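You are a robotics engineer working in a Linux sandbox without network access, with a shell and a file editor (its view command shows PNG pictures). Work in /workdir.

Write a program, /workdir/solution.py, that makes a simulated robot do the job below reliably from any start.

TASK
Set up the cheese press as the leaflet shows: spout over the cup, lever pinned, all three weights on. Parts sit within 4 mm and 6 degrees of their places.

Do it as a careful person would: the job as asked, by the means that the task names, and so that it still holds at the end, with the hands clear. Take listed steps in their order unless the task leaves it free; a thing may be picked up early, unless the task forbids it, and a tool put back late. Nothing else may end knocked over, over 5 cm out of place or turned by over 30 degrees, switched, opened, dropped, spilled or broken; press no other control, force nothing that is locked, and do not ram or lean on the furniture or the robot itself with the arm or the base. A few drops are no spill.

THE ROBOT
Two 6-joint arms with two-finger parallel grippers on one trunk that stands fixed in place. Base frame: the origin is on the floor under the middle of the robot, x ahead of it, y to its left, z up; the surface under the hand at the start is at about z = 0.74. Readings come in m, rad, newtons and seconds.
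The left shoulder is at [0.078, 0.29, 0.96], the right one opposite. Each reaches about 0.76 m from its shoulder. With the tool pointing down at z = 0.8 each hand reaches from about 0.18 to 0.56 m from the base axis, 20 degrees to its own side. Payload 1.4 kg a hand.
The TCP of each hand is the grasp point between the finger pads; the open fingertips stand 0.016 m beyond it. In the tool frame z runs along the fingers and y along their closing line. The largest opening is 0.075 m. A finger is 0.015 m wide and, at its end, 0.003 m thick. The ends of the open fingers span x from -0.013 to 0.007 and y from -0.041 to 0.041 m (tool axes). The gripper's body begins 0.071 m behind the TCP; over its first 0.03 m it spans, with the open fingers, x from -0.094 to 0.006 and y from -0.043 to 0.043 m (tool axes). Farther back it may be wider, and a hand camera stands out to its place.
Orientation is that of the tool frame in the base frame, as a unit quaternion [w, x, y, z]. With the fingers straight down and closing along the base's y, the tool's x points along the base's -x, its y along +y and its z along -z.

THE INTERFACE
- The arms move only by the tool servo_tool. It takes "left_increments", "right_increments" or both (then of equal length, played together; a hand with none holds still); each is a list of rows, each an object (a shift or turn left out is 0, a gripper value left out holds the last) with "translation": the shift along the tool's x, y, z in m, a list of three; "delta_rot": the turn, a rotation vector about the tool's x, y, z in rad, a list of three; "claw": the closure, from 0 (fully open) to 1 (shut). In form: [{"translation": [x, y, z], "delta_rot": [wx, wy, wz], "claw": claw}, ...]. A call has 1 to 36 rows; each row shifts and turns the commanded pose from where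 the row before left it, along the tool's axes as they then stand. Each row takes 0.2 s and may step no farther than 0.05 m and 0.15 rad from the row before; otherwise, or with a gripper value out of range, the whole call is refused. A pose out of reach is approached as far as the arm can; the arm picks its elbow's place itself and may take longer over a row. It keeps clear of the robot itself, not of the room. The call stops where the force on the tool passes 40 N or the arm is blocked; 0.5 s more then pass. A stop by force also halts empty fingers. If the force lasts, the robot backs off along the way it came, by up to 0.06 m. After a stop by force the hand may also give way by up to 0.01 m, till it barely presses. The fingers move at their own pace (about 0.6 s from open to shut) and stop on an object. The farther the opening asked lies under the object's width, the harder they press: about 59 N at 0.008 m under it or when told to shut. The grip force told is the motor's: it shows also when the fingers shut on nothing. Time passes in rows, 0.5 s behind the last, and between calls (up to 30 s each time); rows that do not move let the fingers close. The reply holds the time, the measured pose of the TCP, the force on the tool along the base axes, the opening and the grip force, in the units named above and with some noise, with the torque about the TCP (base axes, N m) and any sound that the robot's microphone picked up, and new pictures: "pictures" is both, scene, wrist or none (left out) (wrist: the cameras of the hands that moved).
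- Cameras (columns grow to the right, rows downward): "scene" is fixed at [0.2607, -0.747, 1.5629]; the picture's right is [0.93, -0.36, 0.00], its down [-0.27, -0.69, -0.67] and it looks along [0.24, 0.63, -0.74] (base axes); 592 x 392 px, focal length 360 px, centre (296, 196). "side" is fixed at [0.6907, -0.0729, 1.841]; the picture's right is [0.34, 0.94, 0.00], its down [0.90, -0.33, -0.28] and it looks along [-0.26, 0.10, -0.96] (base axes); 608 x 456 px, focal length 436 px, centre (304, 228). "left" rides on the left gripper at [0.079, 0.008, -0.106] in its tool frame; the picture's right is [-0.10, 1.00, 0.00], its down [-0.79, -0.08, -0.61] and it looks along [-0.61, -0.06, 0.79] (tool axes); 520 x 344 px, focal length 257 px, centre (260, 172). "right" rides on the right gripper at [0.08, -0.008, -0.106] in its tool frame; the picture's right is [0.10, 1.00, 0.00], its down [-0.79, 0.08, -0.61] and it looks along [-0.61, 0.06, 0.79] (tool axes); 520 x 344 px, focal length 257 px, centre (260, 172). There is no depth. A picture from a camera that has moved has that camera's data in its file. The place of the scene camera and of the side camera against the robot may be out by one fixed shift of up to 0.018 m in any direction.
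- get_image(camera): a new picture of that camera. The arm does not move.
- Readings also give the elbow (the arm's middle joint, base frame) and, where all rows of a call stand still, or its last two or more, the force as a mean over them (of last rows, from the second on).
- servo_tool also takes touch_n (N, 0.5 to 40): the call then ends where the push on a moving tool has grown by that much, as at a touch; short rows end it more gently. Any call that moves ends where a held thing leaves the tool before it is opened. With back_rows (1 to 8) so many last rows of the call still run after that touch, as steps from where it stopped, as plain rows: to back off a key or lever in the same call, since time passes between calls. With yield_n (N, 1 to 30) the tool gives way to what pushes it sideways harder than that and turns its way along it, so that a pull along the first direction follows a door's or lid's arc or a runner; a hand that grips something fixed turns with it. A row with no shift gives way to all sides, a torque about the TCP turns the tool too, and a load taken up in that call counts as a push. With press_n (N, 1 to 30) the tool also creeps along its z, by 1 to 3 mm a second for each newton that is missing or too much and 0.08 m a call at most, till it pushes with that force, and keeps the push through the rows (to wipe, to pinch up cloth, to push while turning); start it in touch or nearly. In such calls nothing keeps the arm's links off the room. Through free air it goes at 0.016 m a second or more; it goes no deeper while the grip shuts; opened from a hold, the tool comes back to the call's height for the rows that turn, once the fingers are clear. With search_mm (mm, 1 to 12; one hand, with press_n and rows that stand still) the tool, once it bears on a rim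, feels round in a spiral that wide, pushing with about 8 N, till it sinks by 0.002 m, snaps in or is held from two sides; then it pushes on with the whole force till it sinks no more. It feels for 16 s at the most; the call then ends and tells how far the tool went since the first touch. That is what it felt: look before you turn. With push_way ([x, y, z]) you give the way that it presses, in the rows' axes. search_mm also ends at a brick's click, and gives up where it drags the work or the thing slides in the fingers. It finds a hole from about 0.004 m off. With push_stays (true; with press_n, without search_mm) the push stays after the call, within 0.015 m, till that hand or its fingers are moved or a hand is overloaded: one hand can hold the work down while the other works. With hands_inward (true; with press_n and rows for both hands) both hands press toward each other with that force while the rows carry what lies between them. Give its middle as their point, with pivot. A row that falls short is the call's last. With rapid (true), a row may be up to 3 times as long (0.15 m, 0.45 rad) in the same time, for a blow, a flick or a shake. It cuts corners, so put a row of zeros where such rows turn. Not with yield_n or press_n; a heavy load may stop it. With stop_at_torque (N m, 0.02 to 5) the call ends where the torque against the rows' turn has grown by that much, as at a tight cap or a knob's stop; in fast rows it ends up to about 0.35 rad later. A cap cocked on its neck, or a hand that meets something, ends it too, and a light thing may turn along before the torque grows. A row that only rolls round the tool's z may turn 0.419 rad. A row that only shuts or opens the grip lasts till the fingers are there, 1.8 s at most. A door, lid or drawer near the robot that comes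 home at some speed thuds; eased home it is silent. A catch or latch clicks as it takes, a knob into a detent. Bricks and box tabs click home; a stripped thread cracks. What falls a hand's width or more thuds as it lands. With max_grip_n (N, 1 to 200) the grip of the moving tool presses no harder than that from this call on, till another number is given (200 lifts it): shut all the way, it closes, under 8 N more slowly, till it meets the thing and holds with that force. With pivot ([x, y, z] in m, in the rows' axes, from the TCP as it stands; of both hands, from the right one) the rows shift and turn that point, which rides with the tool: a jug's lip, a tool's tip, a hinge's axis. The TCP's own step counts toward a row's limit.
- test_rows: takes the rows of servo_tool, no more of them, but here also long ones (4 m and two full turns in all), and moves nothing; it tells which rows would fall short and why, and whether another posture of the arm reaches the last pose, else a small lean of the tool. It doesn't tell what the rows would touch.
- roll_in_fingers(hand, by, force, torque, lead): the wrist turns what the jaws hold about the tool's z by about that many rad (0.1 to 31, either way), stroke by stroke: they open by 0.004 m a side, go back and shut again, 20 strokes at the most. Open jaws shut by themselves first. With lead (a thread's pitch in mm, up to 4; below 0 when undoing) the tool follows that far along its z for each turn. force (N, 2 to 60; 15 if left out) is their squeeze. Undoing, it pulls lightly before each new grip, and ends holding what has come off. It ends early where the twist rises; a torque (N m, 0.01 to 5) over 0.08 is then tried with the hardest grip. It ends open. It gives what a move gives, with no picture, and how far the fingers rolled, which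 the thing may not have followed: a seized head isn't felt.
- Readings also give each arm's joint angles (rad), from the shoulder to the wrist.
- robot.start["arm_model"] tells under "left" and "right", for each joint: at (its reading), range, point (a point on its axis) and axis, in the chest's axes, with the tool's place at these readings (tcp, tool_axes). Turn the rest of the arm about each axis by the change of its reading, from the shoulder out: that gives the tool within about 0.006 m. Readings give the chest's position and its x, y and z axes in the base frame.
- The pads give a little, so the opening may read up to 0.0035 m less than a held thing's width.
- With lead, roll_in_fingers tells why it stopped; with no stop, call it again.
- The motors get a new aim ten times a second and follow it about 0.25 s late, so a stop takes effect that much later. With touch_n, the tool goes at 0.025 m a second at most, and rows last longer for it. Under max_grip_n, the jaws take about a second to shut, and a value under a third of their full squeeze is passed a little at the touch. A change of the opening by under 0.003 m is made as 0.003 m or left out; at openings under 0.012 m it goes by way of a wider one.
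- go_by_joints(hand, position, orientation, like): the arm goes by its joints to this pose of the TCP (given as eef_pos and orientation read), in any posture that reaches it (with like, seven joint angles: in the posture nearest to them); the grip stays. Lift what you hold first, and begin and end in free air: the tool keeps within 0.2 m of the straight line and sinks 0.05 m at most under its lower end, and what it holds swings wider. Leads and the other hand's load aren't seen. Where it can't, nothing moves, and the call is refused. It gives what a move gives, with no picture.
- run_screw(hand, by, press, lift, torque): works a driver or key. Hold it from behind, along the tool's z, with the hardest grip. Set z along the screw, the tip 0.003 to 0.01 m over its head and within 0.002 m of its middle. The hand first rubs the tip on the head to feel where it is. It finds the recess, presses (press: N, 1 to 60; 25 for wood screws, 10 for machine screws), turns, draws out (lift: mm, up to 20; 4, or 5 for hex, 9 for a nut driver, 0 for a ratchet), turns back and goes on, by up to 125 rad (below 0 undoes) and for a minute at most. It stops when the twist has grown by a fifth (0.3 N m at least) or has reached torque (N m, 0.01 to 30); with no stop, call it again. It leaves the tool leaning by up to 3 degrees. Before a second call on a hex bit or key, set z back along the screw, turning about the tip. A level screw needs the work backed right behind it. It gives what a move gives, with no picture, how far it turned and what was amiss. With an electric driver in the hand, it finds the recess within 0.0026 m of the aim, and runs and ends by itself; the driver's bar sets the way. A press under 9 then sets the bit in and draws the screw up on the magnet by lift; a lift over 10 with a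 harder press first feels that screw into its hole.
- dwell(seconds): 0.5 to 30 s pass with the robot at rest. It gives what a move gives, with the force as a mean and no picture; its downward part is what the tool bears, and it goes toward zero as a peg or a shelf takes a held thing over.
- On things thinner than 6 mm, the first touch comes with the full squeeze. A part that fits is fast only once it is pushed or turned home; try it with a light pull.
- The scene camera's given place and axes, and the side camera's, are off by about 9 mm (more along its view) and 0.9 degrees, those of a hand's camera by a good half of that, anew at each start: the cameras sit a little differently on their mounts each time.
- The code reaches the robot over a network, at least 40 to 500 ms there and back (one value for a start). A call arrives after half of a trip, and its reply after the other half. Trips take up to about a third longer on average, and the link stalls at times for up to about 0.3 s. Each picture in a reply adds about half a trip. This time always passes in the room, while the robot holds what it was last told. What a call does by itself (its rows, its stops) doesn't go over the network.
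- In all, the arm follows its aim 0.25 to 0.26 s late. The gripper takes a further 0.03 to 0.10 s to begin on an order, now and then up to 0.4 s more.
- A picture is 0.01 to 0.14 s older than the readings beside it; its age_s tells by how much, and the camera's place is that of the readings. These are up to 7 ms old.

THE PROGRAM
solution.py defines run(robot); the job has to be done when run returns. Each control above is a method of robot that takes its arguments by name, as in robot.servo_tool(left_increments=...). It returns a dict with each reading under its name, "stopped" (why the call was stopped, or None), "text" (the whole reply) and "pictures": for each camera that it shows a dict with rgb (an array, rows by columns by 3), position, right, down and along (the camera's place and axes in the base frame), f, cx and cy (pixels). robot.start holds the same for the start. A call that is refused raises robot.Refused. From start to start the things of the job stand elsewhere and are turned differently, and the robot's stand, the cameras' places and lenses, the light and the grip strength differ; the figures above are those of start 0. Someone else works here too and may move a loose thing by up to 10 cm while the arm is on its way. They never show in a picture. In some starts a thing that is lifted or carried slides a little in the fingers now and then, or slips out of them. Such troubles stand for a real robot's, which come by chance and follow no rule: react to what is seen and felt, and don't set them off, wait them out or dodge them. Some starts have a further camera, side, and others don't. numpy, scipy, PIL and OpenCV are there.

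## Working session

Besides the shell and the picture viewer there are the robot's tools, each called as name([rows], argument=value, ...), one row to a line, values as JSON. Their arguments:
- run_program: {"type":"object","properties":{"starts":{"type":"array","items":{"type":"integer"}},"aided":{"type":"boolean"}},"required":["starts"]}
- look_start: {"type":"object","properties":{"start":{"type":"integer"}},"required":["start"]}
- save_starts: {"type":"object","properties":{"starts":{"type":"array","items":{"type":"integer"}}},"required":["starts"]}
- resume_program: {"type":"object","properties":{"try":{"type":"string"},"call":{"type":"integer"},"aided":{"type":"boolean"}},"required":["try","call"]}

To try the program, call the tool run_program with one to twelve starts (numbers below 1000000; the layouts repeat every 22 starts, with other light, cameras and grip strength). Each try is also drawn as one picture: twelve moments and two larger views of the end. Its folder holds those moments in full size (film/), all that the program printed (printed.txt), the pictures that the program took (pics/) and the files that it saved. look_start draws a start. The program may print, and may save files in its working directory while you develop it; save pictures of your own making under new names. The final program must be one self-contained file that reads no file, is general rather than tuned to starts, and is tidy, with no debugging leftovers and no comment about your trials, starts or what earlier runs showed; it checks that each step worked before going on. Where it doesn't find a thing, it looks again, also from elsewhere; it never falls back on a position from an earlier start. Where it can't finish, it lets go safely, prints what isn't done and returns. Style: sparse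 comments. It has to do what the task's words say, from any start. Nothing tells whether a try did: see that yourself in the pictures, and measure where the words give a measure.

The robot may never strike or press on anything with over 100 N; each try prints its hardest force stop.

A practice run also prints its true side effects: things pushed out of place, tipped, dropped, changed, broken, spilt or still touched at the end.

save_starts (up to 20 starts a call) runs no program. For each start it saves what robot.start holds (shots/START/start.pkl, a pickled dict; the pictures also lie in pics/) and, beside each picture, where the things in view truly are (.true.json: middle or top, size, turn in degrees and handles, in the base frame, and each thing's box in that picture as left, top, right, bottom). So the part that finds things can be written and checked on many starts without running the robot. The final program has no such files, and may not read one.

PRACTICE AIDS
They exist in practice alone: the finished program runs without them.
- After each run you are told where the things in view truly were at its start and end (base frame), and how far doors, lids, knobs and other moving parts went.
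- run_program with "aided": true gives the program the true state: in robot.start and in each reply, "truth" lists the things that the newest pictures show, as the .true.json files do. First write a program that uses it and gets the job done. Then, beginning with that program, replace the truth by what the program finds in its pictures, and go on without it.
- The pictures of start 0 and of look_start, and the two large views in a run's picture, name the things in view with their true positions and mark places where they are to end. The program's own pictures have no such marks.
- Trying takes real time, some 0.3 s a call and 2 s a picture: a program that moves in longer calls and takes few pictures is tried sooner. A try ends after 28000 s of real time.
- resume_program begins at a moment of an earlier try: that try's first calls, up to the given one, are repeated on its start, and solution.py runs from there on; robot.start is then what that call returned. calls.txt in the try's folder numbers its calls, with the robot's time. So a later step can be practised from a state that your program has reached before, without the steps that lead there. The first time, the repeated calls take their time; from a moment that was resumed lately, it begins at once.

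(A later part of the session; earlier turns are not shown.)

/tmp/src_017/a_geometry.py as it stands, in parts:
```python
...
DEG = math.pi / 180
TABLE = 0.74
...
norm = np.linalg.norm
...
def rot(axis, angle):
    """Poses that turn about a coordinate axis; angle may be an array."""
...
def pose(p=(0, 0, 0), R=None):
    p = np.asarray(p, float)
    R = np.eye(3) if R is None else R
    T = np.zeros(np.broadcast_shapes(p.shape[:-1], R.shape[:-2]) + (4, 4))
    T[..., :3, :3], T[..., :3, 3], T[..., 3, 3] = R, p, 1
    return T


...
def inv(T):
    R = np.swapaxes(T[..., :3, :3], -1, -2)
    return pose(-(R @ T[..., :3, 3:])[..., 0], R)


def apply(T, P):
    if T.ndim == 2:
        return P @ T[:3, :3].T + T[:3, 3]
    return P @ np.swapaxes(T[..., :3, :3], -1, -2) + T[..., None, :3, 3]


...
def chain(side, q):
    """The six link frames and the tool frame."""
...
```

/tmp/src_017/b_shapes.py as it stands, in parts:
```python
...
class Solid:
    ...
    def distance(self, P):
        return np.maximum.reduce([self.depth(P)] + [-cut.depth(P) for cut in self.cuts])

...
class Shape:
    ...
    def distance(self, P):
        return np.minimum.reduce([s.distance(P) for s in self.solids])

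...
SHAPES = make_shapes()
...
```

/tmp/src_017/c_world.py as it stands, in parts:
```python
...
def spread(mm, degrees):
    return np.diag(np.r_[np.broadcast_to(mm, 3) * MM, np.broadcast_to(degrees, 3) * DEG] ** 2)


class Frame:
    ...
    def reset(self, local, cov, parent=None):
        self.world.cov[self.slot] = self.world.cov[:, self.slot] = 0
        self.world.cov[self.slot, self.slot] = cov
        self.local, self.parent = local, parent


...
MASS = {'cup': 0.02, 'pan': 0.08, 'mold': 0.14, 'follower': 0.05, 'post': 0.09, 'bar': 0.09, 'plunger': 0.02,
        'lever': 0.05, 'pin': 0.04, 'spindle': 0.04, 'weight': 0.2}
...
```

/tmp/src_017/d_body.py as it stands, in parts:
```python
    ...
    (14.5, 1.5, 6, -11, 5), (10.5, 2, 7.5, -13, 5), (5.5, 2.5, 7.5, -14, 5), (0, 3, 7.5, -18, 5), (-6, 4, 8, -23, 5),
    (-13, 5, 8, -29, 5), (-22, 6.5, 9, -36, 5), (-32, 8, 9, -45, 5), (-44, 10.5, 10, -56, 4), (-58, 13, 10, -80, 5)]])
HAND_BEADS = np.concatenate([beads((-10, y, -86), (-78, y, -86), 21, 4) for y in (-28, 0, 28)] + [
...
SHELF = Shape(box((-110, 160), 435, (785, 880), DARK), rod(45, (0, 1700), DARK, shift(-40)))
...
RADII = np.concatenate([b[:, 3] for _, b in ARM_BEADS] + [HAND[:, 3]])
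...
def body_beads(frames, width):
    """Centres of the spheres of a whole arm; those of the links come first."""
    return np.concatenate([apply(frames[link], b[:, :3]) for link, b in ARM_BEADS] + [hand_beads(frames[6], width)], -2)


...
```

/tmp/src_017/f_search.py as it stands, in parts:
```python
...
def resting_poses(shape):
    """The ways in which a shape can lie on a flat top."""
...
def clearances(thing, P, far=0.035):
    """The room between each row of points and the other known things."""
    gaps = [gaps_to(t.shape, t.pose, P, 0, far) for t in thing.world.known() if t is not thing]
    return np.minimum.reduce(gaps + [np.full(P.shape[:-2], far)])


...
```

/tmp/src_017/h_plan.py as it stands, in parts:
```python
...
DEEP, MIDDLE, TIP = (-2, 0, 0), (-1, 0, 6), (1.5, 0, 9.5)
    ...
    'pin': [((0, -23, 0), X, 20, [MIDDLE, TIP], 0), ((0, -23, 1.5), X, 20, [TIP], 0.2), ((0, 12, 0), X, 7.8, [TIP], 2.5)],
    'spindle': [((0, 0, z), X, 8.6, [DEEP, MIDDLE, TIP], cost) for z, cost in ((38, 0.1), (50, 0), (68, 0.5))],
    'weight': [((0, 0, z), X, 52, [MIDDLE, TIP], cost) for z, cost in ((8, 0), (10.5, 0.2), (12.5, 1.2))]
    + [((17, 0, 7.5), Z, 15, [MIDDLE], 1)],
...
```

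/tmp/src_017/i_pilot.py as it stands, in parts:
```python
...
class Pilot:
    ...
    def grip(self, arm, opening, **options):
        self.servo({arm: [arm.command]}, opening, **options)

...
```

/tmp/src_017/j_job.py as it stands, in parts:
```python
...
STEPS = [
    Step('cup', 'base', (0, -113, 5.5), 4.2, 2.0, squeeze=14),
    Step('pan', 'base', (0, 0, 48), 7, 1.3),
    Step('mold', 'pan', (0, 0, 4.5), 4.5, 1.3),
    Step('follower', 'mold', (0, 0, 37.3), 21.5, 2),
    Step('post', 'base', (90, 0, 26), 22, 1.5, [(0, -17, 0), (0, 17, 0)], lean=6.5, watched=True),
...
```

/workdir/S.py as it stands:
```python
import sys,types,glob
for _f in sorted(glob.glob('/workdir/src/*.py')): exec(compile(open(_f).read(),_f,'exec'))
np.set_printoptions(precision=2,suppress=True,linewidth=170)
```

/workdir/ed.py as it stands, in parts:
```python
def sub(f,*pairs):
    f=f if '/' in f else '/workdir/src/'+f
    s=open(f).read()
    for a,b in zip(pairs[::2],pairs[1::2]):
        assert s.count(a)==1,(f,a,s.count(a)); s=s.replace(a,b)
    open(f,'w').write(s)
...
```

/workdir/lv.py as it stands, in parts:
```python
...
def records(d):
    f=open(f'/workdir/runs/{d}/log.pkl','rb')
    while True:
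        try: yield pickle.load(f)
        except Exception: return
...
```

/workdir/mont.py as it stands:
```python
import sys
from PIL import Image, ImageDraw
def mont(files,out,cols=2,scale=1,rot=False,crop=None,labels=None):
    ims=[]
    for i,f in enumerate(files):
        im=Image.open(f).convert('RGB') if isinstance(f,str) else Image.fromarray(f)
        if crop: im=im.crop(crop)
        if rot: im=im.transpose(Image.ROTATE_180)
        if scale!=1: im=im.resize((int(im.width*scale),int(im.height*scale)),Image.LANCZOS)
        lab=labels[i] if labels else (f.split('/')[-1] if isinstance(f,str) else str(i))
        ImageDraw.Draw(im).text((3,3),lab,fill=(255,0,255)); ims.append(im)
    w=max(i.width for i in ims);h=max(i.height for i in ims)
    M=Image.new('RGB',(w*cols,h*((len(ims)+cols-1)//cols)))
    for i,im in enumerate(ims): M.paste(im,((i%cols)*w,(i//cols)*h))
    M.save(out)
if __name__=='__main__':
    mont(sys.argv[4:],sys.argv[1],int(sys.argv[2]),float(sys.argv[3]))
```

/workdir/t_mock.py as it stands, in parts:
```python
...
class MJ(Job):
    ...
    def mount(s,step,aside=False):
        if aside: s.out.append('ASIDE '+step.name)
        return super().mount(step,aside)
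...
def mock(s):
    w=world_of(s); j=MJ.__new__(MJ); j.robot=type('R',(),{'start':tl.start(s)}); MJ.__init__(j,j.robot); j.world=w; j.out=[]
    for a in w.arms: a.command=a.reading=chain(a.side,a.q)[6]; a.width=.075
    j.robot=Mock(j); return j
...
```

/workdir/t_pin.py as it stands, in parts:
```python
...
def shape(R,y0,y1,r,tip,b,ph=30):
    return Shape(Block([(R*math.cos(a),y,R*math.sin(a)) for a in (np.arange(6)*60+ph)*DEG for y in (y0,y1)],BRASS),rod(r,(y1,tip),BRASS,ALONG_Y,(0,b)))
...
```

```bash
cd /workdir && export OMP_NUM_THREADS=1 OPENBLAS_NUM_THREADS=1 && cat lv.py | head -50; cat > t_x.py <<'E'
from lv import *
np.set_printoptions(precision=2,suppress=True,linewidth=200)
for d in sorted(glob.glob('runs/01[67]_*')):
    d=d[5:]; last={}
    for r in records(d):
        if r[1] in('start','servo_tool'):
            last.update(r[3]); k=[k for k in r[3] if 'reach' in k]
            if k:
                name=k[0].split()[0]; oth='left' if name=='right' else 'right'
                P={n:body_beads(chain(1 if n=='right' else -1,np.delete(last[n+'_joint angles'],2)),last[n+'_width']) for n in ('left','right')}
                D=cdist(P[name],P[oth])-RADII[:,None]-RADII; i,j=np.unravel_index(D.argmin(),D.shape)
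                s=SHELF.distance(P[name])-RADII
                print(d,r[0],name,r[3][k[0]][:90],'| arm gap %.0f beads %d %d of %d| shelf %.0f bead %d'%(D.min()*1e3,i,j,len(RADII),s.min()*1e3,s.argmin()),P[name][s.argmin()],np.delete(last[name+'_joint angles'],2))
E
python t_x.py
```

```text
"""lv.py RUN_startS call[,call..] [b] [crop=x0,y0,x1,y1]: pictures of a dev run with the estimated edges"""
from S import *
import pickle
from mont import mont
def records(d):
    f=open(f'/workdir/runs/{d}/log.pkl','rb')
    while True:
        try: yield pickle.load(f)
        except Exception: return
def picture(p): return {**p,'rgb':cv2.imdecode(p['rgb'],1) if p['rgb'].ndim<3 else p['rgb']}
def draw(p,st,name,scale=2,beads=False,dots=True):
    im=cv2.resize(p['rgb'],None,fx=scale,fy=scale,interpolation=cv2.INTER_CUBIC)
    e=Eye.__new__(Eye); e.f,e.centre,e.size=p['f'],np.array([p['cx'],p['cy']])-.5,np.array(p['rgb'].shape[1::-1])
    if st and dots:
        k=int(name=='right'); e.pose=st['cam']; e.beads=st['beads'][1-k][-len(RADII):]
        things={n:(SHAPES[n.split()[0]],T) for n,T in st['things'].items()}
        for n,(sh,T) in things.items():
            s=e.sight(sh,T,[(a,b,3e-4) for m,(a,b) in things.items() if m!=n],500)
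            if len(s.rows):
                for (u,v),r in zip((s.project(np.zeros(6))[0]+.5)*scale-.5,s.rim): cv2.circle(im,(int(u*16),int(v*16)),13,(0,255,255) if r else (255,0,255),-1,cv2.LINE_AA,4)
        if beads:
            C=apply(inv(e.pose),e.beads)
            for c,(u,v),r in zip(C,e.pixels(C)*scale,RADII):
                if c[2]>.04: cv2.circle(im,(int(u),int(v)),int(scale*e.f*r/c[2]),(255,255,0),1)
    return np.ascontiguousarray(im[::-1,::-1])
def shots(d,calls):
    out={}
    for r in records(d):
        if r[0] in calls:
            if r[1]=='get_image': out[r[0]]=[r[2]['camera'],picture(r[3]['pictures'][r[2]['camera']]),None]
            elif r[1]=='look' and r[0] in out: out[r[0]][2]=r[3]
    return out
def views_at(d,calls):
    """(view, poses, truth) for each call, with a world of its own"""
    out=[];width={};start=None
    for r in records(d):
        if r[1]=='start': start=r[3] if r[3].get('pictures') and len(r[3]['pictures'])>2 else next(records('009_start0'))[3]
        if r[1]=='servo_tool': width={n:r[3][n+'_width'] for n in ('left','right')}
        if r[0] in calls and r[1]=='get_image': p=picture(r[3]['pictures'][r[2]['camera']]); tr=r[3].get('truth')
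        if r[0] in calls and r[1]=='look':
            w=World(start); st=r[3]; k=int(r[2]=='right'); a=w.arms[k]; a.lens=p['f'],np.array([p['cx'],p['cy']])-.5,a.lens[2]
            v=View(w,a,p); v.pose=st['cam']; v.beads=st['beads'][1-k][-len(RADII):]; v.fingers=finger_poses(st['tools'][k],width[r[2]]); v.call=r[0]
            for n,T in st['things'].items(): w.things[n].local=T; w.things[n].known=True
            out.append((v,w,tr))
    return out
if __name__=='__main__':
    calls=[int(c) for c in sys.argv[2].split(',')]; opt=sys.argv[3:]
    crop=next((eval(o[5:]) for o in opt if o.startswith('crop=')),None); scale=next((float(o[2:]) for o in opt if o.startswith('s=')),1.5)
    ims=[]
    for n,(name,p,st) in shots(sys.argv[1],calls).items():
016_start118 416 left row 1 (row 1: the arm would meet the robot's body; short by 0.004 m and 0.0 rad) | arm gap 170 beads 115 0 of 132| shelf 6 bead 111 [ 0.18 -0.15  0.86] [ 1.09  0.83  1.59  0.25  0.91 -0.95]
016_start118 423 right row 2 (row 2: the arm would meet the robot's body; short by 0.006 m and 0.0 rad) | arm gap 468 beads 115 0 of 132| shelf 6 bead 62 [ 0.18 -0.2   0.86] [ 0.2   0.34  2.55  0.5   0.81 -1.88]
016_start118 429 left row 1 (row 1: the arm would meet the robot's body; short by 0.006 m and 0.0 rad) | arm gap 169 beads 115 0 of 132| shelf 6 bead 111 [ 0.18 -0.15  0.87] [ 1.09  0.83  1.59  0.24  0.91 -0.94]
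016_start118 436 right row 1 (row 1: the arm would meet the robot's body; short by 0.004 m and 0.0 rad) | arm gap 441 beads 123 0 of 132| shelf 4 bead 62 [ 0.18 -0.16  0.86] [ 0.38  0.08  2.73  0.21  1.04 -1.3 ]
016_start118 441 right row 2 (row 2: the arm would meet the robot's body; short by 0.008 m and 0.0 rad) | arm gap 469 beads 115 0 of 132| shelf 6 bead 62 [ 0.18 -0.2   0.86] [ 0.19  0.34  2.55  0.5   0.81 -1.87]
016_start118 444 right row 1 (row 1: the arm would meet the robot's body; short by 0.004 m and 0.0 rad) | arm gap 375 beads 13 0 of 132| shelf 4 bead 58 [ 0.18 -0.15  0.87] [ 0.74  0.13  2.42  0.56  1.55 -0.42]
016_start118 450 left row 1 (row 1: the arm would meet the robot's body; short by 0.01 m and 0.0 rad) | arm gap 137 beads 123 0 of 132| shelf 5 bead 111 [ 0.18 -0.15  0.87] [ 1.15  1.1   0.93  1.07  1.07 -1.55]
016_start118 451 left row 34 (row 34: the arm would meet the robot's body; short by 0.004 m and 0.017 rad) | arm gap 135 beads 115 0 of 132| shelf 4 bead 109 [ 0.18 -0.16  0.89] [ 1.16  0.61  1.86 -0.11  1.26 -0.36]
016_start118 456 left row 2 (row 2: the arm would meet the robot's body; short by 0.009 m and 0.0 rad) | arm gap 170 beads 115 0 of 132| shelf 5 bead 111 [ 0.18 -0.15  0.86] [ 1.09  0.84  1.58  0.25  0.91 -0.94]
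016_start118 463 right row 1 (row 1: the arm would meet the robot's body; short by 0.005 m and 0.0 rad) | arm gap 442 beads 123 0 of 132| shelf 4 bead 62 [ 0.18 -0.16  0.86] [ 0.37  0.07  2.72  0.23  1.05 -1.31]
016_start119 365 right row 4 (row 4: joint 4 at its end (1 is at the shoulder); short by 0.021 m and 0.07 rad) | arm gap 196 beads 63 115 of 132| shelf 56 bead 0 [ 0.13 -0.29  0.98] [0.18 1.19 0.47 1.24 0.48 1.45]
016_start119 488 right row 4 (row 4: joint 4 at its end (1 is at the shoulder); short by 0.01 m and 0.017 rad) | arm gap 195 beads 63 115 of 132| shelf 54 bead 0 [ 0.13 -0.28  0.98] [0.2  1.22 0.48 1.24 0.48 1.42]
017_start115 285 left row 13 (row 13: the arm would meet the robot's body; short by 0.004 m and 0.017 rad) | arm gap 213 beads 12 0 of 132| shelf 19 bead 112 [0.2  0.02 0.9 ] [ 1.1   0.65  1.72  1.01  1.67 -0.42]
017_start121 178 left row 4 (row 4: the arm would meet the other arm; short by 0.008 m and 0.0 rad) | arm gap 39 beads 13 4 of 132| shelf 80 bead 0 [0.09 0.25 1.01] [ 1.06  0.7   1.21  0.92  2.2  -0.73]
017_start121 179 left row 1 (row 1: the arm would meet the other arm; short by 0.021 m and 0.0 rad) | arm gap 39 beads 13 4 of 132| shelf 80 bead 0 [0.09 0.25 1.01] [ 1.06  0.7   1.21  0.92  2.2  -0.73]
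017_start121 180 left row 1 (row 1: the arm would meet the other arm; short by 0.021 m and 0.0 rad) | arm gap 38 beads 13 4 of 132| shelf 80 bead 0 [0.09 0.25 1.01] [ 1.07  0.7   1.21  0.92  2.2  -0.73]
017_start121 181 left row 1 (row 1: the arm would meet the other arm; short by 0.021 m and 0.0 rad) | arm gap 38 beads 13 4 of 132| shelf 80 bead 0 [0.09 0.25 1.01] [ 1.07  0.7   1.21  0.92  2.2  -0.73]
017_start121 182 left row 1 (row 1: the arm would meet the other arm; short by 0.021 m and 0.0 rad) | arm gap 38 beads 13 4 of 132| shelf 80 bead 0 [0.09 0.25 1.01] [ 1.07  0.69  1.21  0.92  2.2  -0.73]
017_start121 183 left row 1 (row 1: the arm would meet the other arm; short by 0.021 m and 0.0 rad) | arm gap 38 beads 13 4 of 132| shelf 80 bead 0 [0.09 0.25 1.01] [ 1.07  0.69  1.21  0.92  2.2  -0.73]
017_start121 184 left row 1 (row 1: the arm would meet the other arm; short by 0.021 m and 0.0 rad) | arm gap 38 beads 13 4 of 132| shelf 80 bead 0 [0.09 0.25 1.01] [ 1.07  0.69  1.21  0.92  2.2  -0.73]
017_start121 185 left row 1 (row 1: the arm would meet the other arm; short by 0.02 m and 0.0 rad) | arm gap 38 beads 13 4 of 132| shelf 80 bead 0 [0.09 0.25 1.01] [ 1.07  0.69  1.21  0.92  2.2  -0.73]
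017_start121 186 left row 1 (row 1: the arm would meet the other arm; short by 0.021 m and 0.0 rad) | arm gap 38 beads 13 4 of 132| shelf 80 bead 0 [0.09 0.25 1.01] [ 1.07  0.69  1.21  0.92  2.2  -0.73]
017_start121 187 left row 1 (row 1: the arm would meet the other arm; short by 0.021 m and 0.0 rad) | arm gap 38 beads 13 4 of 132| shelf 80 bead 0 [0.09 0.25 1.01] [ 1.07  0.69  1.21  0.92  2.2  -0.73]
017_start121 188 left row 1 (row 1: the arm would meet the other arm; short by 0.02 m and 0.0 rad) | arm gap 38 beads 13 4 of 132| shelf 80 bead 0 [0.09 0.25 1.01] [ 1.07  0.69  1.21  0.92  2.2  -0.73]
```

```bash
cd /workdir && export OMP_NUM_THREADS=1 OPENBLAS_NUM_THREADS=1 && grep -n "HAND_OVER" -A8 runs/017_start131/log.txt | grep look | cut -c1-60; tail -8 lv.py; python lv.py 017_start121 177 b s=2
```

```text
272- 199  458.0     look r bas:75(1.6 -2.8 0.0) pan:66(2.0 -
275- 201  464.7     look l bas:80(1.6 -2.8 0.0) pan:88(2.0 -
277- 203  467.2     look l bas:77(1.6 -2.8 0.0) rac:56 pan:9
372- 273  615.0     look r bas:80(1.7 -3.1 -0.0) lea:89 pan:
375- 275  625.5     look l bas:81(1.6 -3.1 -0.0) lea:93 pan:
377- 277  628.1     look l bas:83(1.6 -3.1 -0.0) lea:88 pan:
    cv2.imwrite('/workdir/v/lv.png',np.vstack([np.hstack(ims[i:i+cols]) for i in range(0,len(ims),cols)])[...,::-1])
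def checkpoint(path):
    import S as M
    class U(pickle.Unpickler):
        def persistent_load(s,i): return getattr(M,i[1:]) if i[0]=='c' else SHAPES[i[1:]] if i[0]=='s' else None
    j=U(open(glob.glob('/workdir/runs/'+path)[0],'rb')).load()[1]
    for a in j.world.arms: a.__dict__.setdefault('drag',np.zeros(6))
    return j
```

```bash
cd /workdir && export OMP_NUM_THREADS=1 OPENBLAS_NUM_THREADS=1 && python lv.py 017_start131 201,275,203,277 b s=1.5 c=2
```

```text
(no output)
```

View /workdir/v/lv.png

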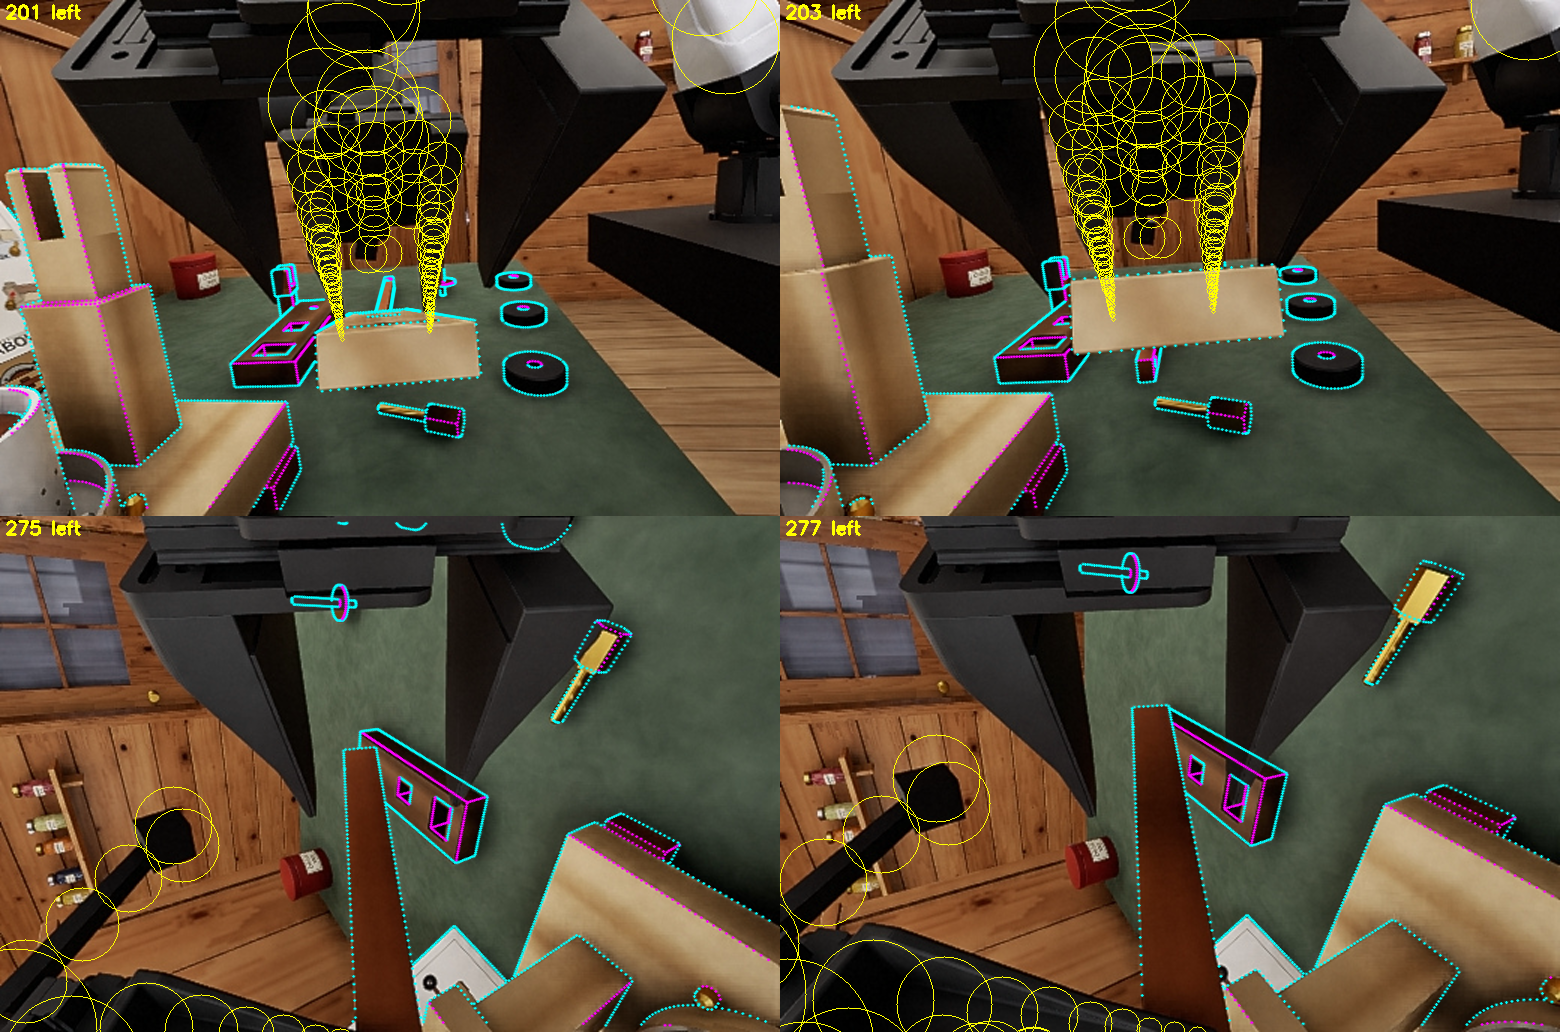

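```bash
cd /workdir && export OMP_NUM_THREADS=1 OPENBLAS_NUM_THREADS=1 && awk '$1>=433' runs/017_start117/log.txt | grep -v glide | cut -c1-200 | head -50; ls runs/017_start117/ck*; grep -n "'spindle'" -A2 src/b_shapes.py; python lv.py 017_start117 339,341,444,445 s=1.5 c=2
```

```text
 433  784.3     look l bas:81(2.7 -4.6 -0.3) lea:76 pos:89(3.2 -4.9 -0.7) bar:87(2.8 -5.2 -0.3) lev:92(2.6 -4.5 -0.7) pin:85(1.5 -4.6 -0.7) 
 434  784.3     look r bas:82(2.7 -4.6 -0.3) pos:94(3.2 -4.9 -0.7) bar:88(2.8 -5.2 -0.3) plu:81(2.8 -5.0 -0.8) lev:93(2.6 -4.5 -0.7) pin:84(1.9 -4.5 -0.7) 
 434  784.3   misfit pin 0.7 mm 2.7 0.0 deg 
 434  784.3   misfit pin 0.7 mm 2.7 0.0 deg 
 434  784.3   misfit pin 0.7 mm 2.7 0.0 deg 
 434  784.3 DONE pin
 434  784.3 STEP spindle
 434  784.3   plan None 
 434  784.3   TROUBLE spindle: no way to grip it
 434  784.3   SEEK spindle
 435  789.2     travel left (0.289 0.436 1.032) pitch 10 
 436  794.5     travel right (0.538 -0.365 0.992) pitch 21 
 437  794.5     look r rac:82 pos:80(3.2 -4.9 -0.6) lev:80(2.6 -4.5 -0.6) 
 437  794.5   find spindle True [ 680.5 -281.6  754.4] tilt 106 (0.5 -6.6 0.4) 1.32/0.82 0.69/0.33 
 437  794.5   plan None 
 437  794.5   TROUBLE spindle: no way to grip it
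 437  794.5   SEEK spindle
 438  801.1     travel right (0.553 -0.205 0.995) pitch 19 
 439  801.1     look r lea:94 rac:88 
 439  801.1   find spindle True [ 681.2 -280.5  754.4] tilt 105 (1.2 -5.5 0.4) 1.47/0.80 0.74/0.29 
 439  801.1   plan None 
 439  801.1   TROUBLE spindle: no way to grip it
 439  801.1   SEEK spindle
 440  807.1     travel right (0.572 -0.262 0.990) pitch 23 
 441  807.1     look r bas:95(2.8 -4.7 -0.2) rac:80 pos:84(3.2 -5.0 -0.5) lev:97(2.7 -4.3 -0.4) 
 441  807.1   find spindle True [ 681.1 -280.8  754.4] tilt 105 (1.1 -5.8 0.4) 1.46/0.78 0.95/0.42 
 441  807.1   plan None 
 441  807.1   TROUBLE spindle: no way to grip it
 441  807.1   SEEK spindle
 442  811.4     travel right (0.575 -0.229 0.996) pitch 31 
 443  811.4     look r bas:94(2.8 -4.7 -0.2) rac:90 pos:83(3.2 -5.0 -0.5) bar:78(2.9 -5.2 -0.2) lev:94(2.7 -4.3 -0.4) 
 443  811.4   find spindle True [ 662.8 -280.4  780. ] tilt 0 (-17.2 -5.4 26.0) 1.15/0.54 
 443  811.4   plan spindle: fit cost 0.0 right (0.661 -0.280 0.789) pitch 45 
 443  811.4   TAKE spindle right
 444  816.2     travel right (0.660 -0.279 0.846) pitch 45 
 445  816.2   MISLAID spindle
 445  816.2     look r lea:79 spi?20(-17.2 -5.4 26.0) 
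 445  816.2   TROUBLE spindle: it has moved
 445  816.2   SEEK spindle
 446  822.0     travel right (0.561 -0.333 0.990) pitch 24 
 447  822.0     look r rac:75 wei:98(2.3 -5.5 -0.5) 
 447  822.0   find spindle True [ 681.  -281.3  754.4] tilt 105 (1.0 -6.3 0.4) 1.54/0.80 0.68/0.20 
 447  822.0   plan None 
 447  822.0   TROUBLE spindle: no way to grip it
 447  822.0   SEEK spindle
 448  825.9     travel right (0.614 -0.237 1.022) pitch 33 
 449  825.9     look r bas:94(2.8 -4.7 -0.2) lea:85 rac:87 
 449  825.9   find spindle True [ 681.3 -281.8  754.4] tilt 106 (1.3 -6.8 0.4) 1.52/0.81 0.77/0.30 
 449  825.9   plan None 
 449  825.9   TROUBLE spindle: no way to grip it
runs/017_start117/ck_101_214.60.pkl
runs/017_start117/ck_129_253.10.pkl
runs/017_start117/ck_154_287.30.pkl
runs/017_start117/ck_189_343.50.pkl
runs/017_start117/ck_235_422.40.pkl
runs/017_start117/ck_262_470.00.pkl
runs/017_start117/ck_323_575.20.pkl
runs/017_start117/ck_434_784.30.pkl
runs/017_start117/ck_47_135.40.pkl
runs/017_start117/ck_72_172.40.pkl
238:        'spindle': Shape(rod(3.8, (0, 19), BRASS), rod(20, (19, 22), BRASS), rod(4.3, (22, 80), BRASS, bevel=(0, 1.5))),
239-        'weight': Shape(rod(26, (0, 15), BLACK, bevel=(1, 1)).minus(rod(6, (0, 15)))),
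240-        'rack': Shape(box(96, 33, (0, 25), DARK).minus(
```

View /workdir/v/lv.png

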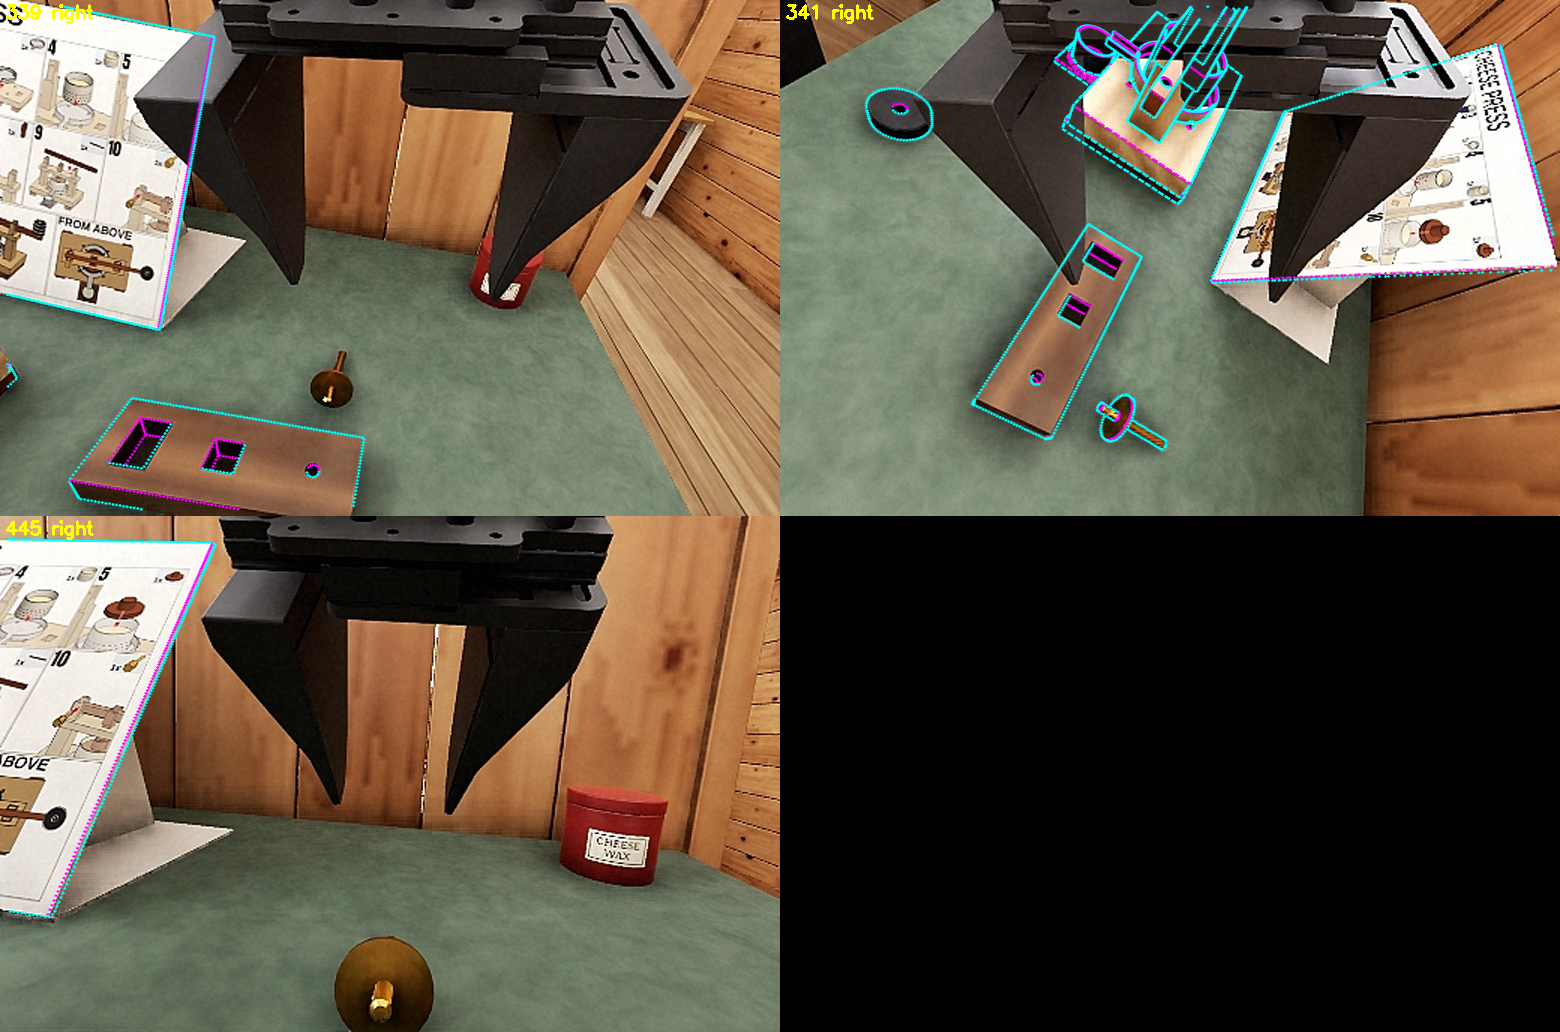

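```bash
cd /workdir && export OMP_NUM_THREADS=1 OPENBLAS_NUM_THREADS=1 && python - <<'E'
from ed import sub
sub('src/h_plan.py',"""for z, cost in ((38, 0.1), (50, 0), (68, 0.5))],""","""for z, cost in ((38, 0.1), (50, 0), (68, 0.5))]
    + [((0, 0, 8), X, 7.6, [MIDDLE, TIP], 2), ((0, 0, 20.5), X, 40, [MIDDLE], 2.5)],""")
sub('src/d_body.py',"(-44, 10.5, 10, -56, 4), (-58, 13, 10, -80, 5)]])","(-44, 10.5, 10, -56, 4), (-58, 13, 10, -80, 5),\n    (-78, 12, 10, -96, 5)]])")
E
cat > t_drop.py <<'E'
"""t_drop.py seed n kinds..: mounts parts from random resting poses in the mock"""
from t_mock import *
seed,n=int(sys.argv[1]),int(sys.argv[2]); rnd=np.random.default_rng(seed)
for name in sys.argv[3:]:
  for i in range(n):
    L=int(rnd.choice([l for l in range(22) if l not in (13,16,18)])); j=mock(L); w=j.world
    for st in STEPS:
        t=w.things[st.name]
        if st.name==name: break
        t.reset(st.at,spread(.1,.1),w.things[st.support]); t.fitted=True
    rests=resting_poses(t.shape); k=rnd.integers(len(rests))
    if os.environ.get('FALLEN'): k=rnd.choice(np.flatnonzero(rests[:,2,2]<.9))
    while True:
        T=pose((rnd.uniform(.26,.68),rnd.uniform(-.5,.5),TABLE))@rot(2,rnd.uniform(0,7))@rests[k]; P=apply(T,t.shape.probes)
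        if clearances(t,P)>.004 and P[:,0].min()>.21 and apply(inv(w.base.pose),T[:3,3])[1]<.06: break
    t.reset(T,spread(.5,.1)); t0=time.process_time(); M_V=True
    import t_mock; t_mock.V=1
    try: ok=j.mount(st)
    except Exception: ok=False; j.out.append(traceback.format_exc()[-600:])
    o=[x for i,x in enumerate(j.out) if x not in j.out[:i]]
    print('ok  ' if ok else 'FAIL',name,'L%d'%L,'at %.2f %.2f up %s'%(*apply(T,t.shape.middle)[:2],T[2,:3].round(1)),'yaw %.0f'%(math.atan2(T[1,2],T[0,2])/DEG),'cpu %.0f'%(time.process_time()-t0),' | '.join(o)[:170],flush=True)
E
(FALLEN=1 python t_drop.py 1 12 spindle mold cup > /tmp/m1.txt 2>&1 & FALLEN=1 python t_drop.py 2 10 pan follower post plunger > /tmp/m2.txt 2>&1; wait); cat /tmp/m1.txt /tmp/m2.txt | cut -c1-220
```

```text
ok   spindle L8 at 0.35 0.42 up [ 0.9  0.2 -0.3] yaw -44 cpu 3 take spi l 0
ok   spindle L21 at 0.24 0.24 up [-0.7  0.2  0.6] yaw -162 cpu 2 take spi r 0
ok   spindle L17 at 0.35 -0.04 up [ 0.4 -0.9 -0.3] yaw 165 cpu 3 take spi r 0
ok   spindle L15 at 0.32 -0.26 up [-0.1  0.8  0.6] yaw -142 cpu 2 take spi l 0
ok   spindle L1 at 0.47 -0.20 up [-0.3 -0.7  0.7] yaw 129 cpu 3 take spi r 0
ok   spindle L9 at 0.50 -0.37 up [ 0.6 -0.5  0.6] yaw 30 cpu 2 take spi r 0
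ok   spindle L8 at 0.42 -0.41 up [ 0.5  0.8 -0.3] yaw 138 cpu 2 take spi r 0
ok   spindle L11 at 0.53 -0.27 up [-0.7  0.6 -0.3] yaw -63 cpu 2 take spi r 0
ok   spindle L11 at 0.60 -0.38 up [-0.9  0.4 -0.3] yaw -56 cpu 7 take spi r 0 | down spi r 13 | take spi r 30
ok   spindle L9 at 0.61 -0.28 up [ 0.1 -1.  -0.3] yaw 59 cpu 7 take spi r 0 | down spi r 13 | take spi r 30
ok   spindle L6 at 0.64 0.39 up [-0.3 -0.7  0.7] yaw 56 cpu 2 take spi l 0
ok   spindle L1 at 0.39 -0.52 up [-0.6 -0.5  0.6] yaw -61 cpu 2 take spi r 0
ok   mold L4 at 0.34 0.30 up [0.7 0.7 0. ] yaw -109 cpu 1 take mol l 0
ok   mold L17 at 0.34 -0.15 up [ 1.  -0.2  0. ] yaw -66 cpu 1 take mol r 0
FAIL mold L0 at 0.41 -0.52 up [ 0.8 -0.6  0. ] yaw -114 cpu 97 TROUBLE mold: no way to grip it @advance | SEEK mold | take mol r 0 | take mol l 25 | TROUBLE mold: no free way @travel<park<advance
ok   mold L3 at 0.26 -0.25 up [0.4 0.9 0. ] yaw -166 cpu 4 take mol l 0 | take mol r 26
ok   mold L3 at 0.59 -0.15 up [ 0.8 -0.6  0. ] yaw -39 cpu 11 take mol r 0 | take mol l 23
ok   mold L2 at 0.31 -0.27 up [-0.9  0.4  0. ] yaw 90 cpu 1 take mol r 0
ok   mold L3 at 0.48 0.49 up [1.  0.3 0. ] yaw 147 cpu 1 take mol l 0
ok   mold L5 at 0.49 0.26 up [ 1.  -0.1  0. ] yaw -65 cpu 4 take mol l 0 | take mol r 20
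FAIL mold L20 at 0.35 0.45 up [ 1.  -0.1  0. ] yaw -22 cpu 3 TROUBLE mold: no way to grip it @advance | SEEK mold
ok   mold L9 at 0.61 -0.40 up [-0.8  0.6  0. ] yaw -100 cpu 1 take mol r 0
ok   mold L14 at 0.35 0.31 up [ 0.3 -1.  -0. ] yaw -98 cpu 1 take mol l 0
ok   mold L7 at 0.35 0.52 up [ 0.7 -0.8  0. ] yaw 75 cpu 2 take mol l 0 | take mol r 22
ok   cup L17 at 0.28 -0.00 up [-0.9  0.4  0.1] yaw 6 cpu 3 take cup l 0 | take cup r 30
ok   cup L12 at 0.52 0.29 up [-0.9 -0.5  0.1] yaw -76 cpu 2 take cup l 0 | take cup r 24
ok   cup L8 at 0.27 -0.07 up [ 0.6 -0.8  0.1] yaw -82 cpu 1 take cup r 0
ok   cup L15 at 0.28 0.47 up [-0.7  0.7  0.1] yaw 168 cpu 4 take cup l 0 | down cup l 12 | take cup l 31
ok   cup L10 at 0.53 -0.46 up [-0.8  0.6  0.1] yaw 41 cpu 3 take cup r 0 | take cup l 22
ok   cup L10 at 0.26 -0.32 up [-0.2 -1.   0.1] yaw 154 cpu 3 take cup r 0 | take cup l 19
ok   cup L11 at 0.25 -0.39 up [-0.4 -0.9  0.1] yaw -150 cpu 2 take cup r 0 | take cup l 23
ok   cup L8 at 0.52 -0.22 up [-0.8  0.6  0.1] yaw 72 cpu 4 take cup r 0 | take cup l 18
ok   cup L15 at 0.29 -0.08 up [-0.7 -0.7  0.1] yaw -42 cpu 1 take cup r 0
ok   cup L1 at 0.42 -0.50 up [0.5 0.9 0.1] yaw -84 cpu 3 take cup r 0 | take cup l 26
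ok   cup L3 at 0.26 0.34 up [ 0.2 -1.   0.1] yaw 125 cpu 2 take cup l 0 | take cup r 24
ok   cup L7 at 0.29 -0.44 up [-0.8  0.6  0.1] yaw -8 cpu 1 take cup r 0
ok   pan L17 at 0.37 0.16 up [0. 1. 0.] yaw 136 cpu 2 take pan r 0 | take pan l 29
ok   pan L5 at 0.45 0.19 up [-0.9  0.5  0. ] yaw 139 cpu 3 take pan r 0 | down pan r 16 | take pan l 43
ok   pan L4 at 0.34 0.20 up [-0.  0. -1.] yaw -137 cpu 2 take pan l 0 | take pan r 23
ok   pan L21 at 0.38 0.42 up [0. 1. 0.] yaw -135 cpu 3 take pan r 0 | down pan r 18 | take pan l 50
ok   pan L1 at 0.27 0.32 up [0. 1. 0.] yaw -46 cpu 3 take pan r 0 | down pan r 16 | take pan l 43
FAIL pan L5 at 0.49 -0.50 up [0. 1. 0.] yaw -31 cpu 3 TROUBLE pan: no way to grip it @advance | SEEK pan
ok   pan L21 at 0.38 0.10 up [ 0.2 -1.   0. ] yaw -142 cpu 1 take pan l 0
ok   pan L8 at 0.41 0.48 up [-0.  0. -1.] yaw -117 cpu 2 take pan l 0 | take pan r 24
ok   pan L0 at 0.30 -0.49 up [ 0.2 -1.   0. ] yaw 107 cpu 15 TROUBLE pan: no way to grip it @advance | SEEK pan | take pan r 0 | take pan l 24 | TROUBLE pan: no free way @travel<take<take<hand_over | take pan l 30
ok   pan L0 at 0.35 -0.43 up [-0.1 -1.   0. ] yaw 57 cpu 1 take pan r 0
ok   follower L8 at 0.36 0.20 up [ 0.7 -0.7 -0. ] yaw -132 cpu 1 take fol l 0
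ok   follower L0 at 0.35 -0.02 up [-0.6  0.4 -0.7] yaw 37 cpu 1 take fol l 0 | take fol r 24
ok   follower L20 at 0.38 0.46 up [ 0.8 -0.6  0. ] yaw -77 cpu 1 take fol l 0
ok   follower L11 at 0.55 -0.23 up [ 0.8 -0.6  0. ] yaw 149 cpu 2 take fol r 0 | take fol l 23
FAIL follower L0 at 0.52 0.50 up [-0.6 -0.4 -0.7] yaw 58 cpu 2 TROUBLE follower: no way to grip it @advance | SEEK follower
ok   follower L21 at 0.35 0.09 up [-0.8 -0.5  0. ] yaw -153 cpu 1 take fol l 0
ok   follower L7 at 0.39 0.33 up [-0.1  0.7 -0.7] yaw 98 cpu 2 take fol l 0 | take fol r 23
ok   follower L1 at 0.33 0.23 up [ 0.5 -0.5 -0.7] yaw -157 cpu 2 take fol r 0 | take fol l 27
FAIL follower L12 at 0.59 -0.14 up [-0.1 -0.7 -0.7] yaw -11 cpu 1 TROUBLE follower: no way to grip it @advance | SEEK follower
ok   follower L1 at 0.61 -0.14 up [ 0.6 -0.4 -0.7] yaw 124 cpu 2 take fol r 0 | take fol l 25
ok   post L0 at 0.31 0.02 up [0. 1. 0.] yaw 88 cpu 1 take pos r 0
ok   post L9 at 0.32 0.22 up [-1.  0.  0.] yaw -85 cpu 2 take pos r 0
ok   post L0 at 0.40 0.39 up [0. 1. 0.] yaw -139 cpu 4 take pos l 0 | down pos l 12 | take pos r 37
ok   post L7 at 0.53 0.47 up [1. 0. 0.] yaw 148 cpu 7 take pos l 0 | down pos l 12 | take pos r 37
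ok   post L3 at 0.45 -0.43 up [1. 0. 0.] yaw 9 cpu 2 take pos r 0
ok   post L6 at 0.54 -0.28 up [-0.  0. -1.] yaw -38 cpu 6 take pos r 0 | take pos l 25
ok   post L15 at 0.52 -0.50 up [-1.  0.  0.] yaw -142 cpu 4 take pos r 0 | down pos r 12 | take pos r 32
ok   post L19 at 0.36 0.19 up [-1.  0.  0.] yaw 57 cpu 4 take pos l 0 | down pos l 13 | take pos l 32
ok   post L2 at 0.56 0.34 up [ 0. -1.  0.] yaw 83 cpu 1 take pos l 0
ok   post L6 at 0.37 -0.34 up [-0.  0. -1.] yaw -0 cpu 5 take pos l 0 | take pos r 30
ok   plunger L17 at 0.44 -0.15 up [1. 0. 0.] yaw -144 cpu 2 take plu r 0 | take plu l 22
ok   plunger L4 at 0.52 -0.49 up [-0.  0. -1.] yaw 78 cpu 2 take plu r 0 | take plu l 25
ok   plunger L2 at 0.31 0.03 up [1. 0. 0.] yaw -159 cpu 1 take plu r 0 | take plu l 24
FAIL plunger L20 at 0.33 0.43 up [-1.  0.  0.] yaw 160 cpu 2 TROUBLE plunger: no way to grip it @advance | SEEK plunger
FAIL plunger L17 at 0.51 0.53 up [1. 0. 0.] yaw 46 cpu 2 TROUBLE plunger: no way to grip it @advance | SEEK plunger
ok   plunger L6 at 0.39 -0.07 up [0.  1.  0.2] yaw -30 cpu 1 take plu r 0
ok   plunger L11 at 0.28 -0.34 up [0.  1.  0.2] yaw -117 cpu 2 take plu r 0 | down plu r 13 | take plu l 39
ok   plunger L12 at 0.48 0.30 up [1. 0. 0.] yaw -112 cpu 1 take plu l 0 | take plu r 19
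ok   plunger L7 at 0.28 0.14 up [-0.  0. -1.] yaw 10 cpu 3 take plu l 0 | take plu r 22
ok   plunger L17 at 0.43 -0.34 up [0.  1.  0.2] yaw 91 cpu 1 take plu r 0
```

```bash
cd /workdir && grep -E "left the tool|slipped|thud" runs/01[0-9]*/log.txt | grep -v '!!.*stopped' | cut -c1-150; for f in runs/01[67]*/log.txt; do grep -B7 "'stopped in row.*left the tool" $f | grep -E "grip|FIT|TAKE|PUT|HAND|!!" | cut -c1-130; done
```

```text
runs/010_start0/log.txt: 495  712.2    !! servo_tool {'heard': 'thud'}
runs/016_start111/log.txt:  73  162.2   TROUBLE pan: stopped in row 6 (left hand): the held thing left the tool; the commanded pose is now the measure
runs/016_start125/log.txt: 141  262.0   TROUBLE mold: stopped in row 7 (left hand): the held thing left the tool; the commanded pose is now the measur
runs/016_start125/log.txt: 155  283.9   TROUBLE mold: stopped in row 14 (left hand): the held thing left the tool; the commanded pose is now the measu
runs/017_start122/log.txt: 114  235.3   TROUBLE mold: stopped in row 10 (left hand): the held thing left the tool; the commanded pose is now the measu
runs/017_start122/log.txt: 115  238.1    !! servo_tool {'heard': 'thud'}
  66  147.6   TAKE pan left
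  72  160.6     grip left 0.0 -> 3.1 mm 52 N 
  73  162.2    !! servo_tool {'stopped': 'stopped in row 6 (left hand): the held thing left the tool; the commanded pose is now th
 140  260.3     grip left 0.0 -> 4.6 mm 58 N 
 141  262.0    !! servo_tool {'stopped': 'stopped in row 7 (left hand): the held thing left the tool; the commanded pose is now th
 152  277.7     grip left 0.0 -> 4.0 mm 58 N 
 154  279.6   FIT mold left
 155  283.9    !! servo_tool {'stopped': 'stopped in row 14 (left hand): the held thing left the tool; the commanded pose is now t
 111  229.8     grip left 0.0 -> 3.9 mm 55 N 
 113  231.9   FIT mold left
 114  235.3    !! servo_tool {'stopped': 'stopped in row 10 (left hand): the held thing left the tool; the commanded pose is now t
```

```bash
cd /workdir && export OMP_NUM_THREADS=1 OPENBLAS_NUM_THREADS=1 && cat > t_x.py <<'E'
from lv import *
import re
np.set_printoptions(precision=1,suppress=True,linewidth=200)
N={'cheese press base': 'base', 'guide post': 'post', 'cross bar': 'bar', 'plunger': 'plunger', 'press lever': 'lever', 'pivot pin': 'pin', 'weight spindle': 'spindle', 'iron weight': 'weight', 'follower': 'follower', 'whey cup': 'cup', 'curd mold': 'mold', 'drip pan': 'pan'}
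for d in sorted(glob.glob('runs/01[67]_*')):
    d=d[5:]; last={}; prev={}; out=[]; force={}; grip={}
    for r in records(d):
        if r[1]=='servo_tool':
            for k,n in enumerate(('left','right')):
                f=r[3].get(n+'_finger_force',0)>5 and r[3][n+'_width']>.001
                if f and not force.get(k): grip[k]=r[0]; prev.pop(k,None)
                force[k]=f
        if r[1]=='get_image': tr=r[3].get('truth')
        if r[1]=='look' and tr:
            st=r[3]; k=int(r[2]=='right')
            C=[(N[x['name']],np.array(x['centre'])) for x in tr if x['name'] in N]
            if not force.get(k): last[k]=(r[0],st['tools'][k],C); continue
            T=st['tools'][k]; 
            cand=[(n,Tt) for n,Tt in st['things'].items() if n.split()[0] in MASS]
            n,Tt=min(cand,key=lambda c:SHAPES[c[0].split()[0]].distance(apply(inv(c[1]),T[:3,3][None]))[0])
            kind=n.split()[0]; cs=[c for m,c in C if m==kind]
            if not cs: continue
            c=min(cs,key=lambda c:norm(c-T[:3,3])); b=[c for m,c in C if m=='base']
            off=apply(st['things']['base'],SHAPES['base'].middle)-b[0] if b else prev.get('off',0); prev['off']=off
            p=apply(inv(T),c+off)
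            if k in prev and prev[k][0]==n and norm(p-prev[k][1])>.004 and norm(T[:3,3]-prev[k][2])>.03: out.append('%d %s %s'%(r[0],n,(p-prev[k][1])*1e3))
            prev[k]=(n,p,T[:3,3])
    print(d,' | '.join(out))
E
python t_x.py
```

```text
016_start111 
016_start112 
016_start114 
016_start116 282 post [ 1.8 -1.   3.5]
016_start118 
016_start119 121 mold [-3.9  2.3  4.2]
016_start125 
016_start126 
016_start128 171 pan [ 4.4 -0.1 -0.7]
016_start130 207 bar [1.  5.1 2.7] | 258 plunger [-5.8 -1.5  4.3] | 289 lever [ 4.2 -1.6 -1.4] | 464 spindle [-3.2  0.7  3.3] | 597 weight 3 [-2.  -3.7  1.4]
017_start113 
017_start115 
017_start117 
017_start120 
017_start121 79 pan [-4.1  3.3  1.8] | 104 mold [-4.5 -0.3  1.3] | 131 follower [ 3.4 -0.2 -3.3] | 156 post [ 1.  -3.4 -3. ]
017_start122 
017_start124 
017_start127 
017_start129 191 bar [-0.2  3.4 -2.4] | 432 weight 2 [ 3.5 -1.8 -3.5]
017_start131 
```

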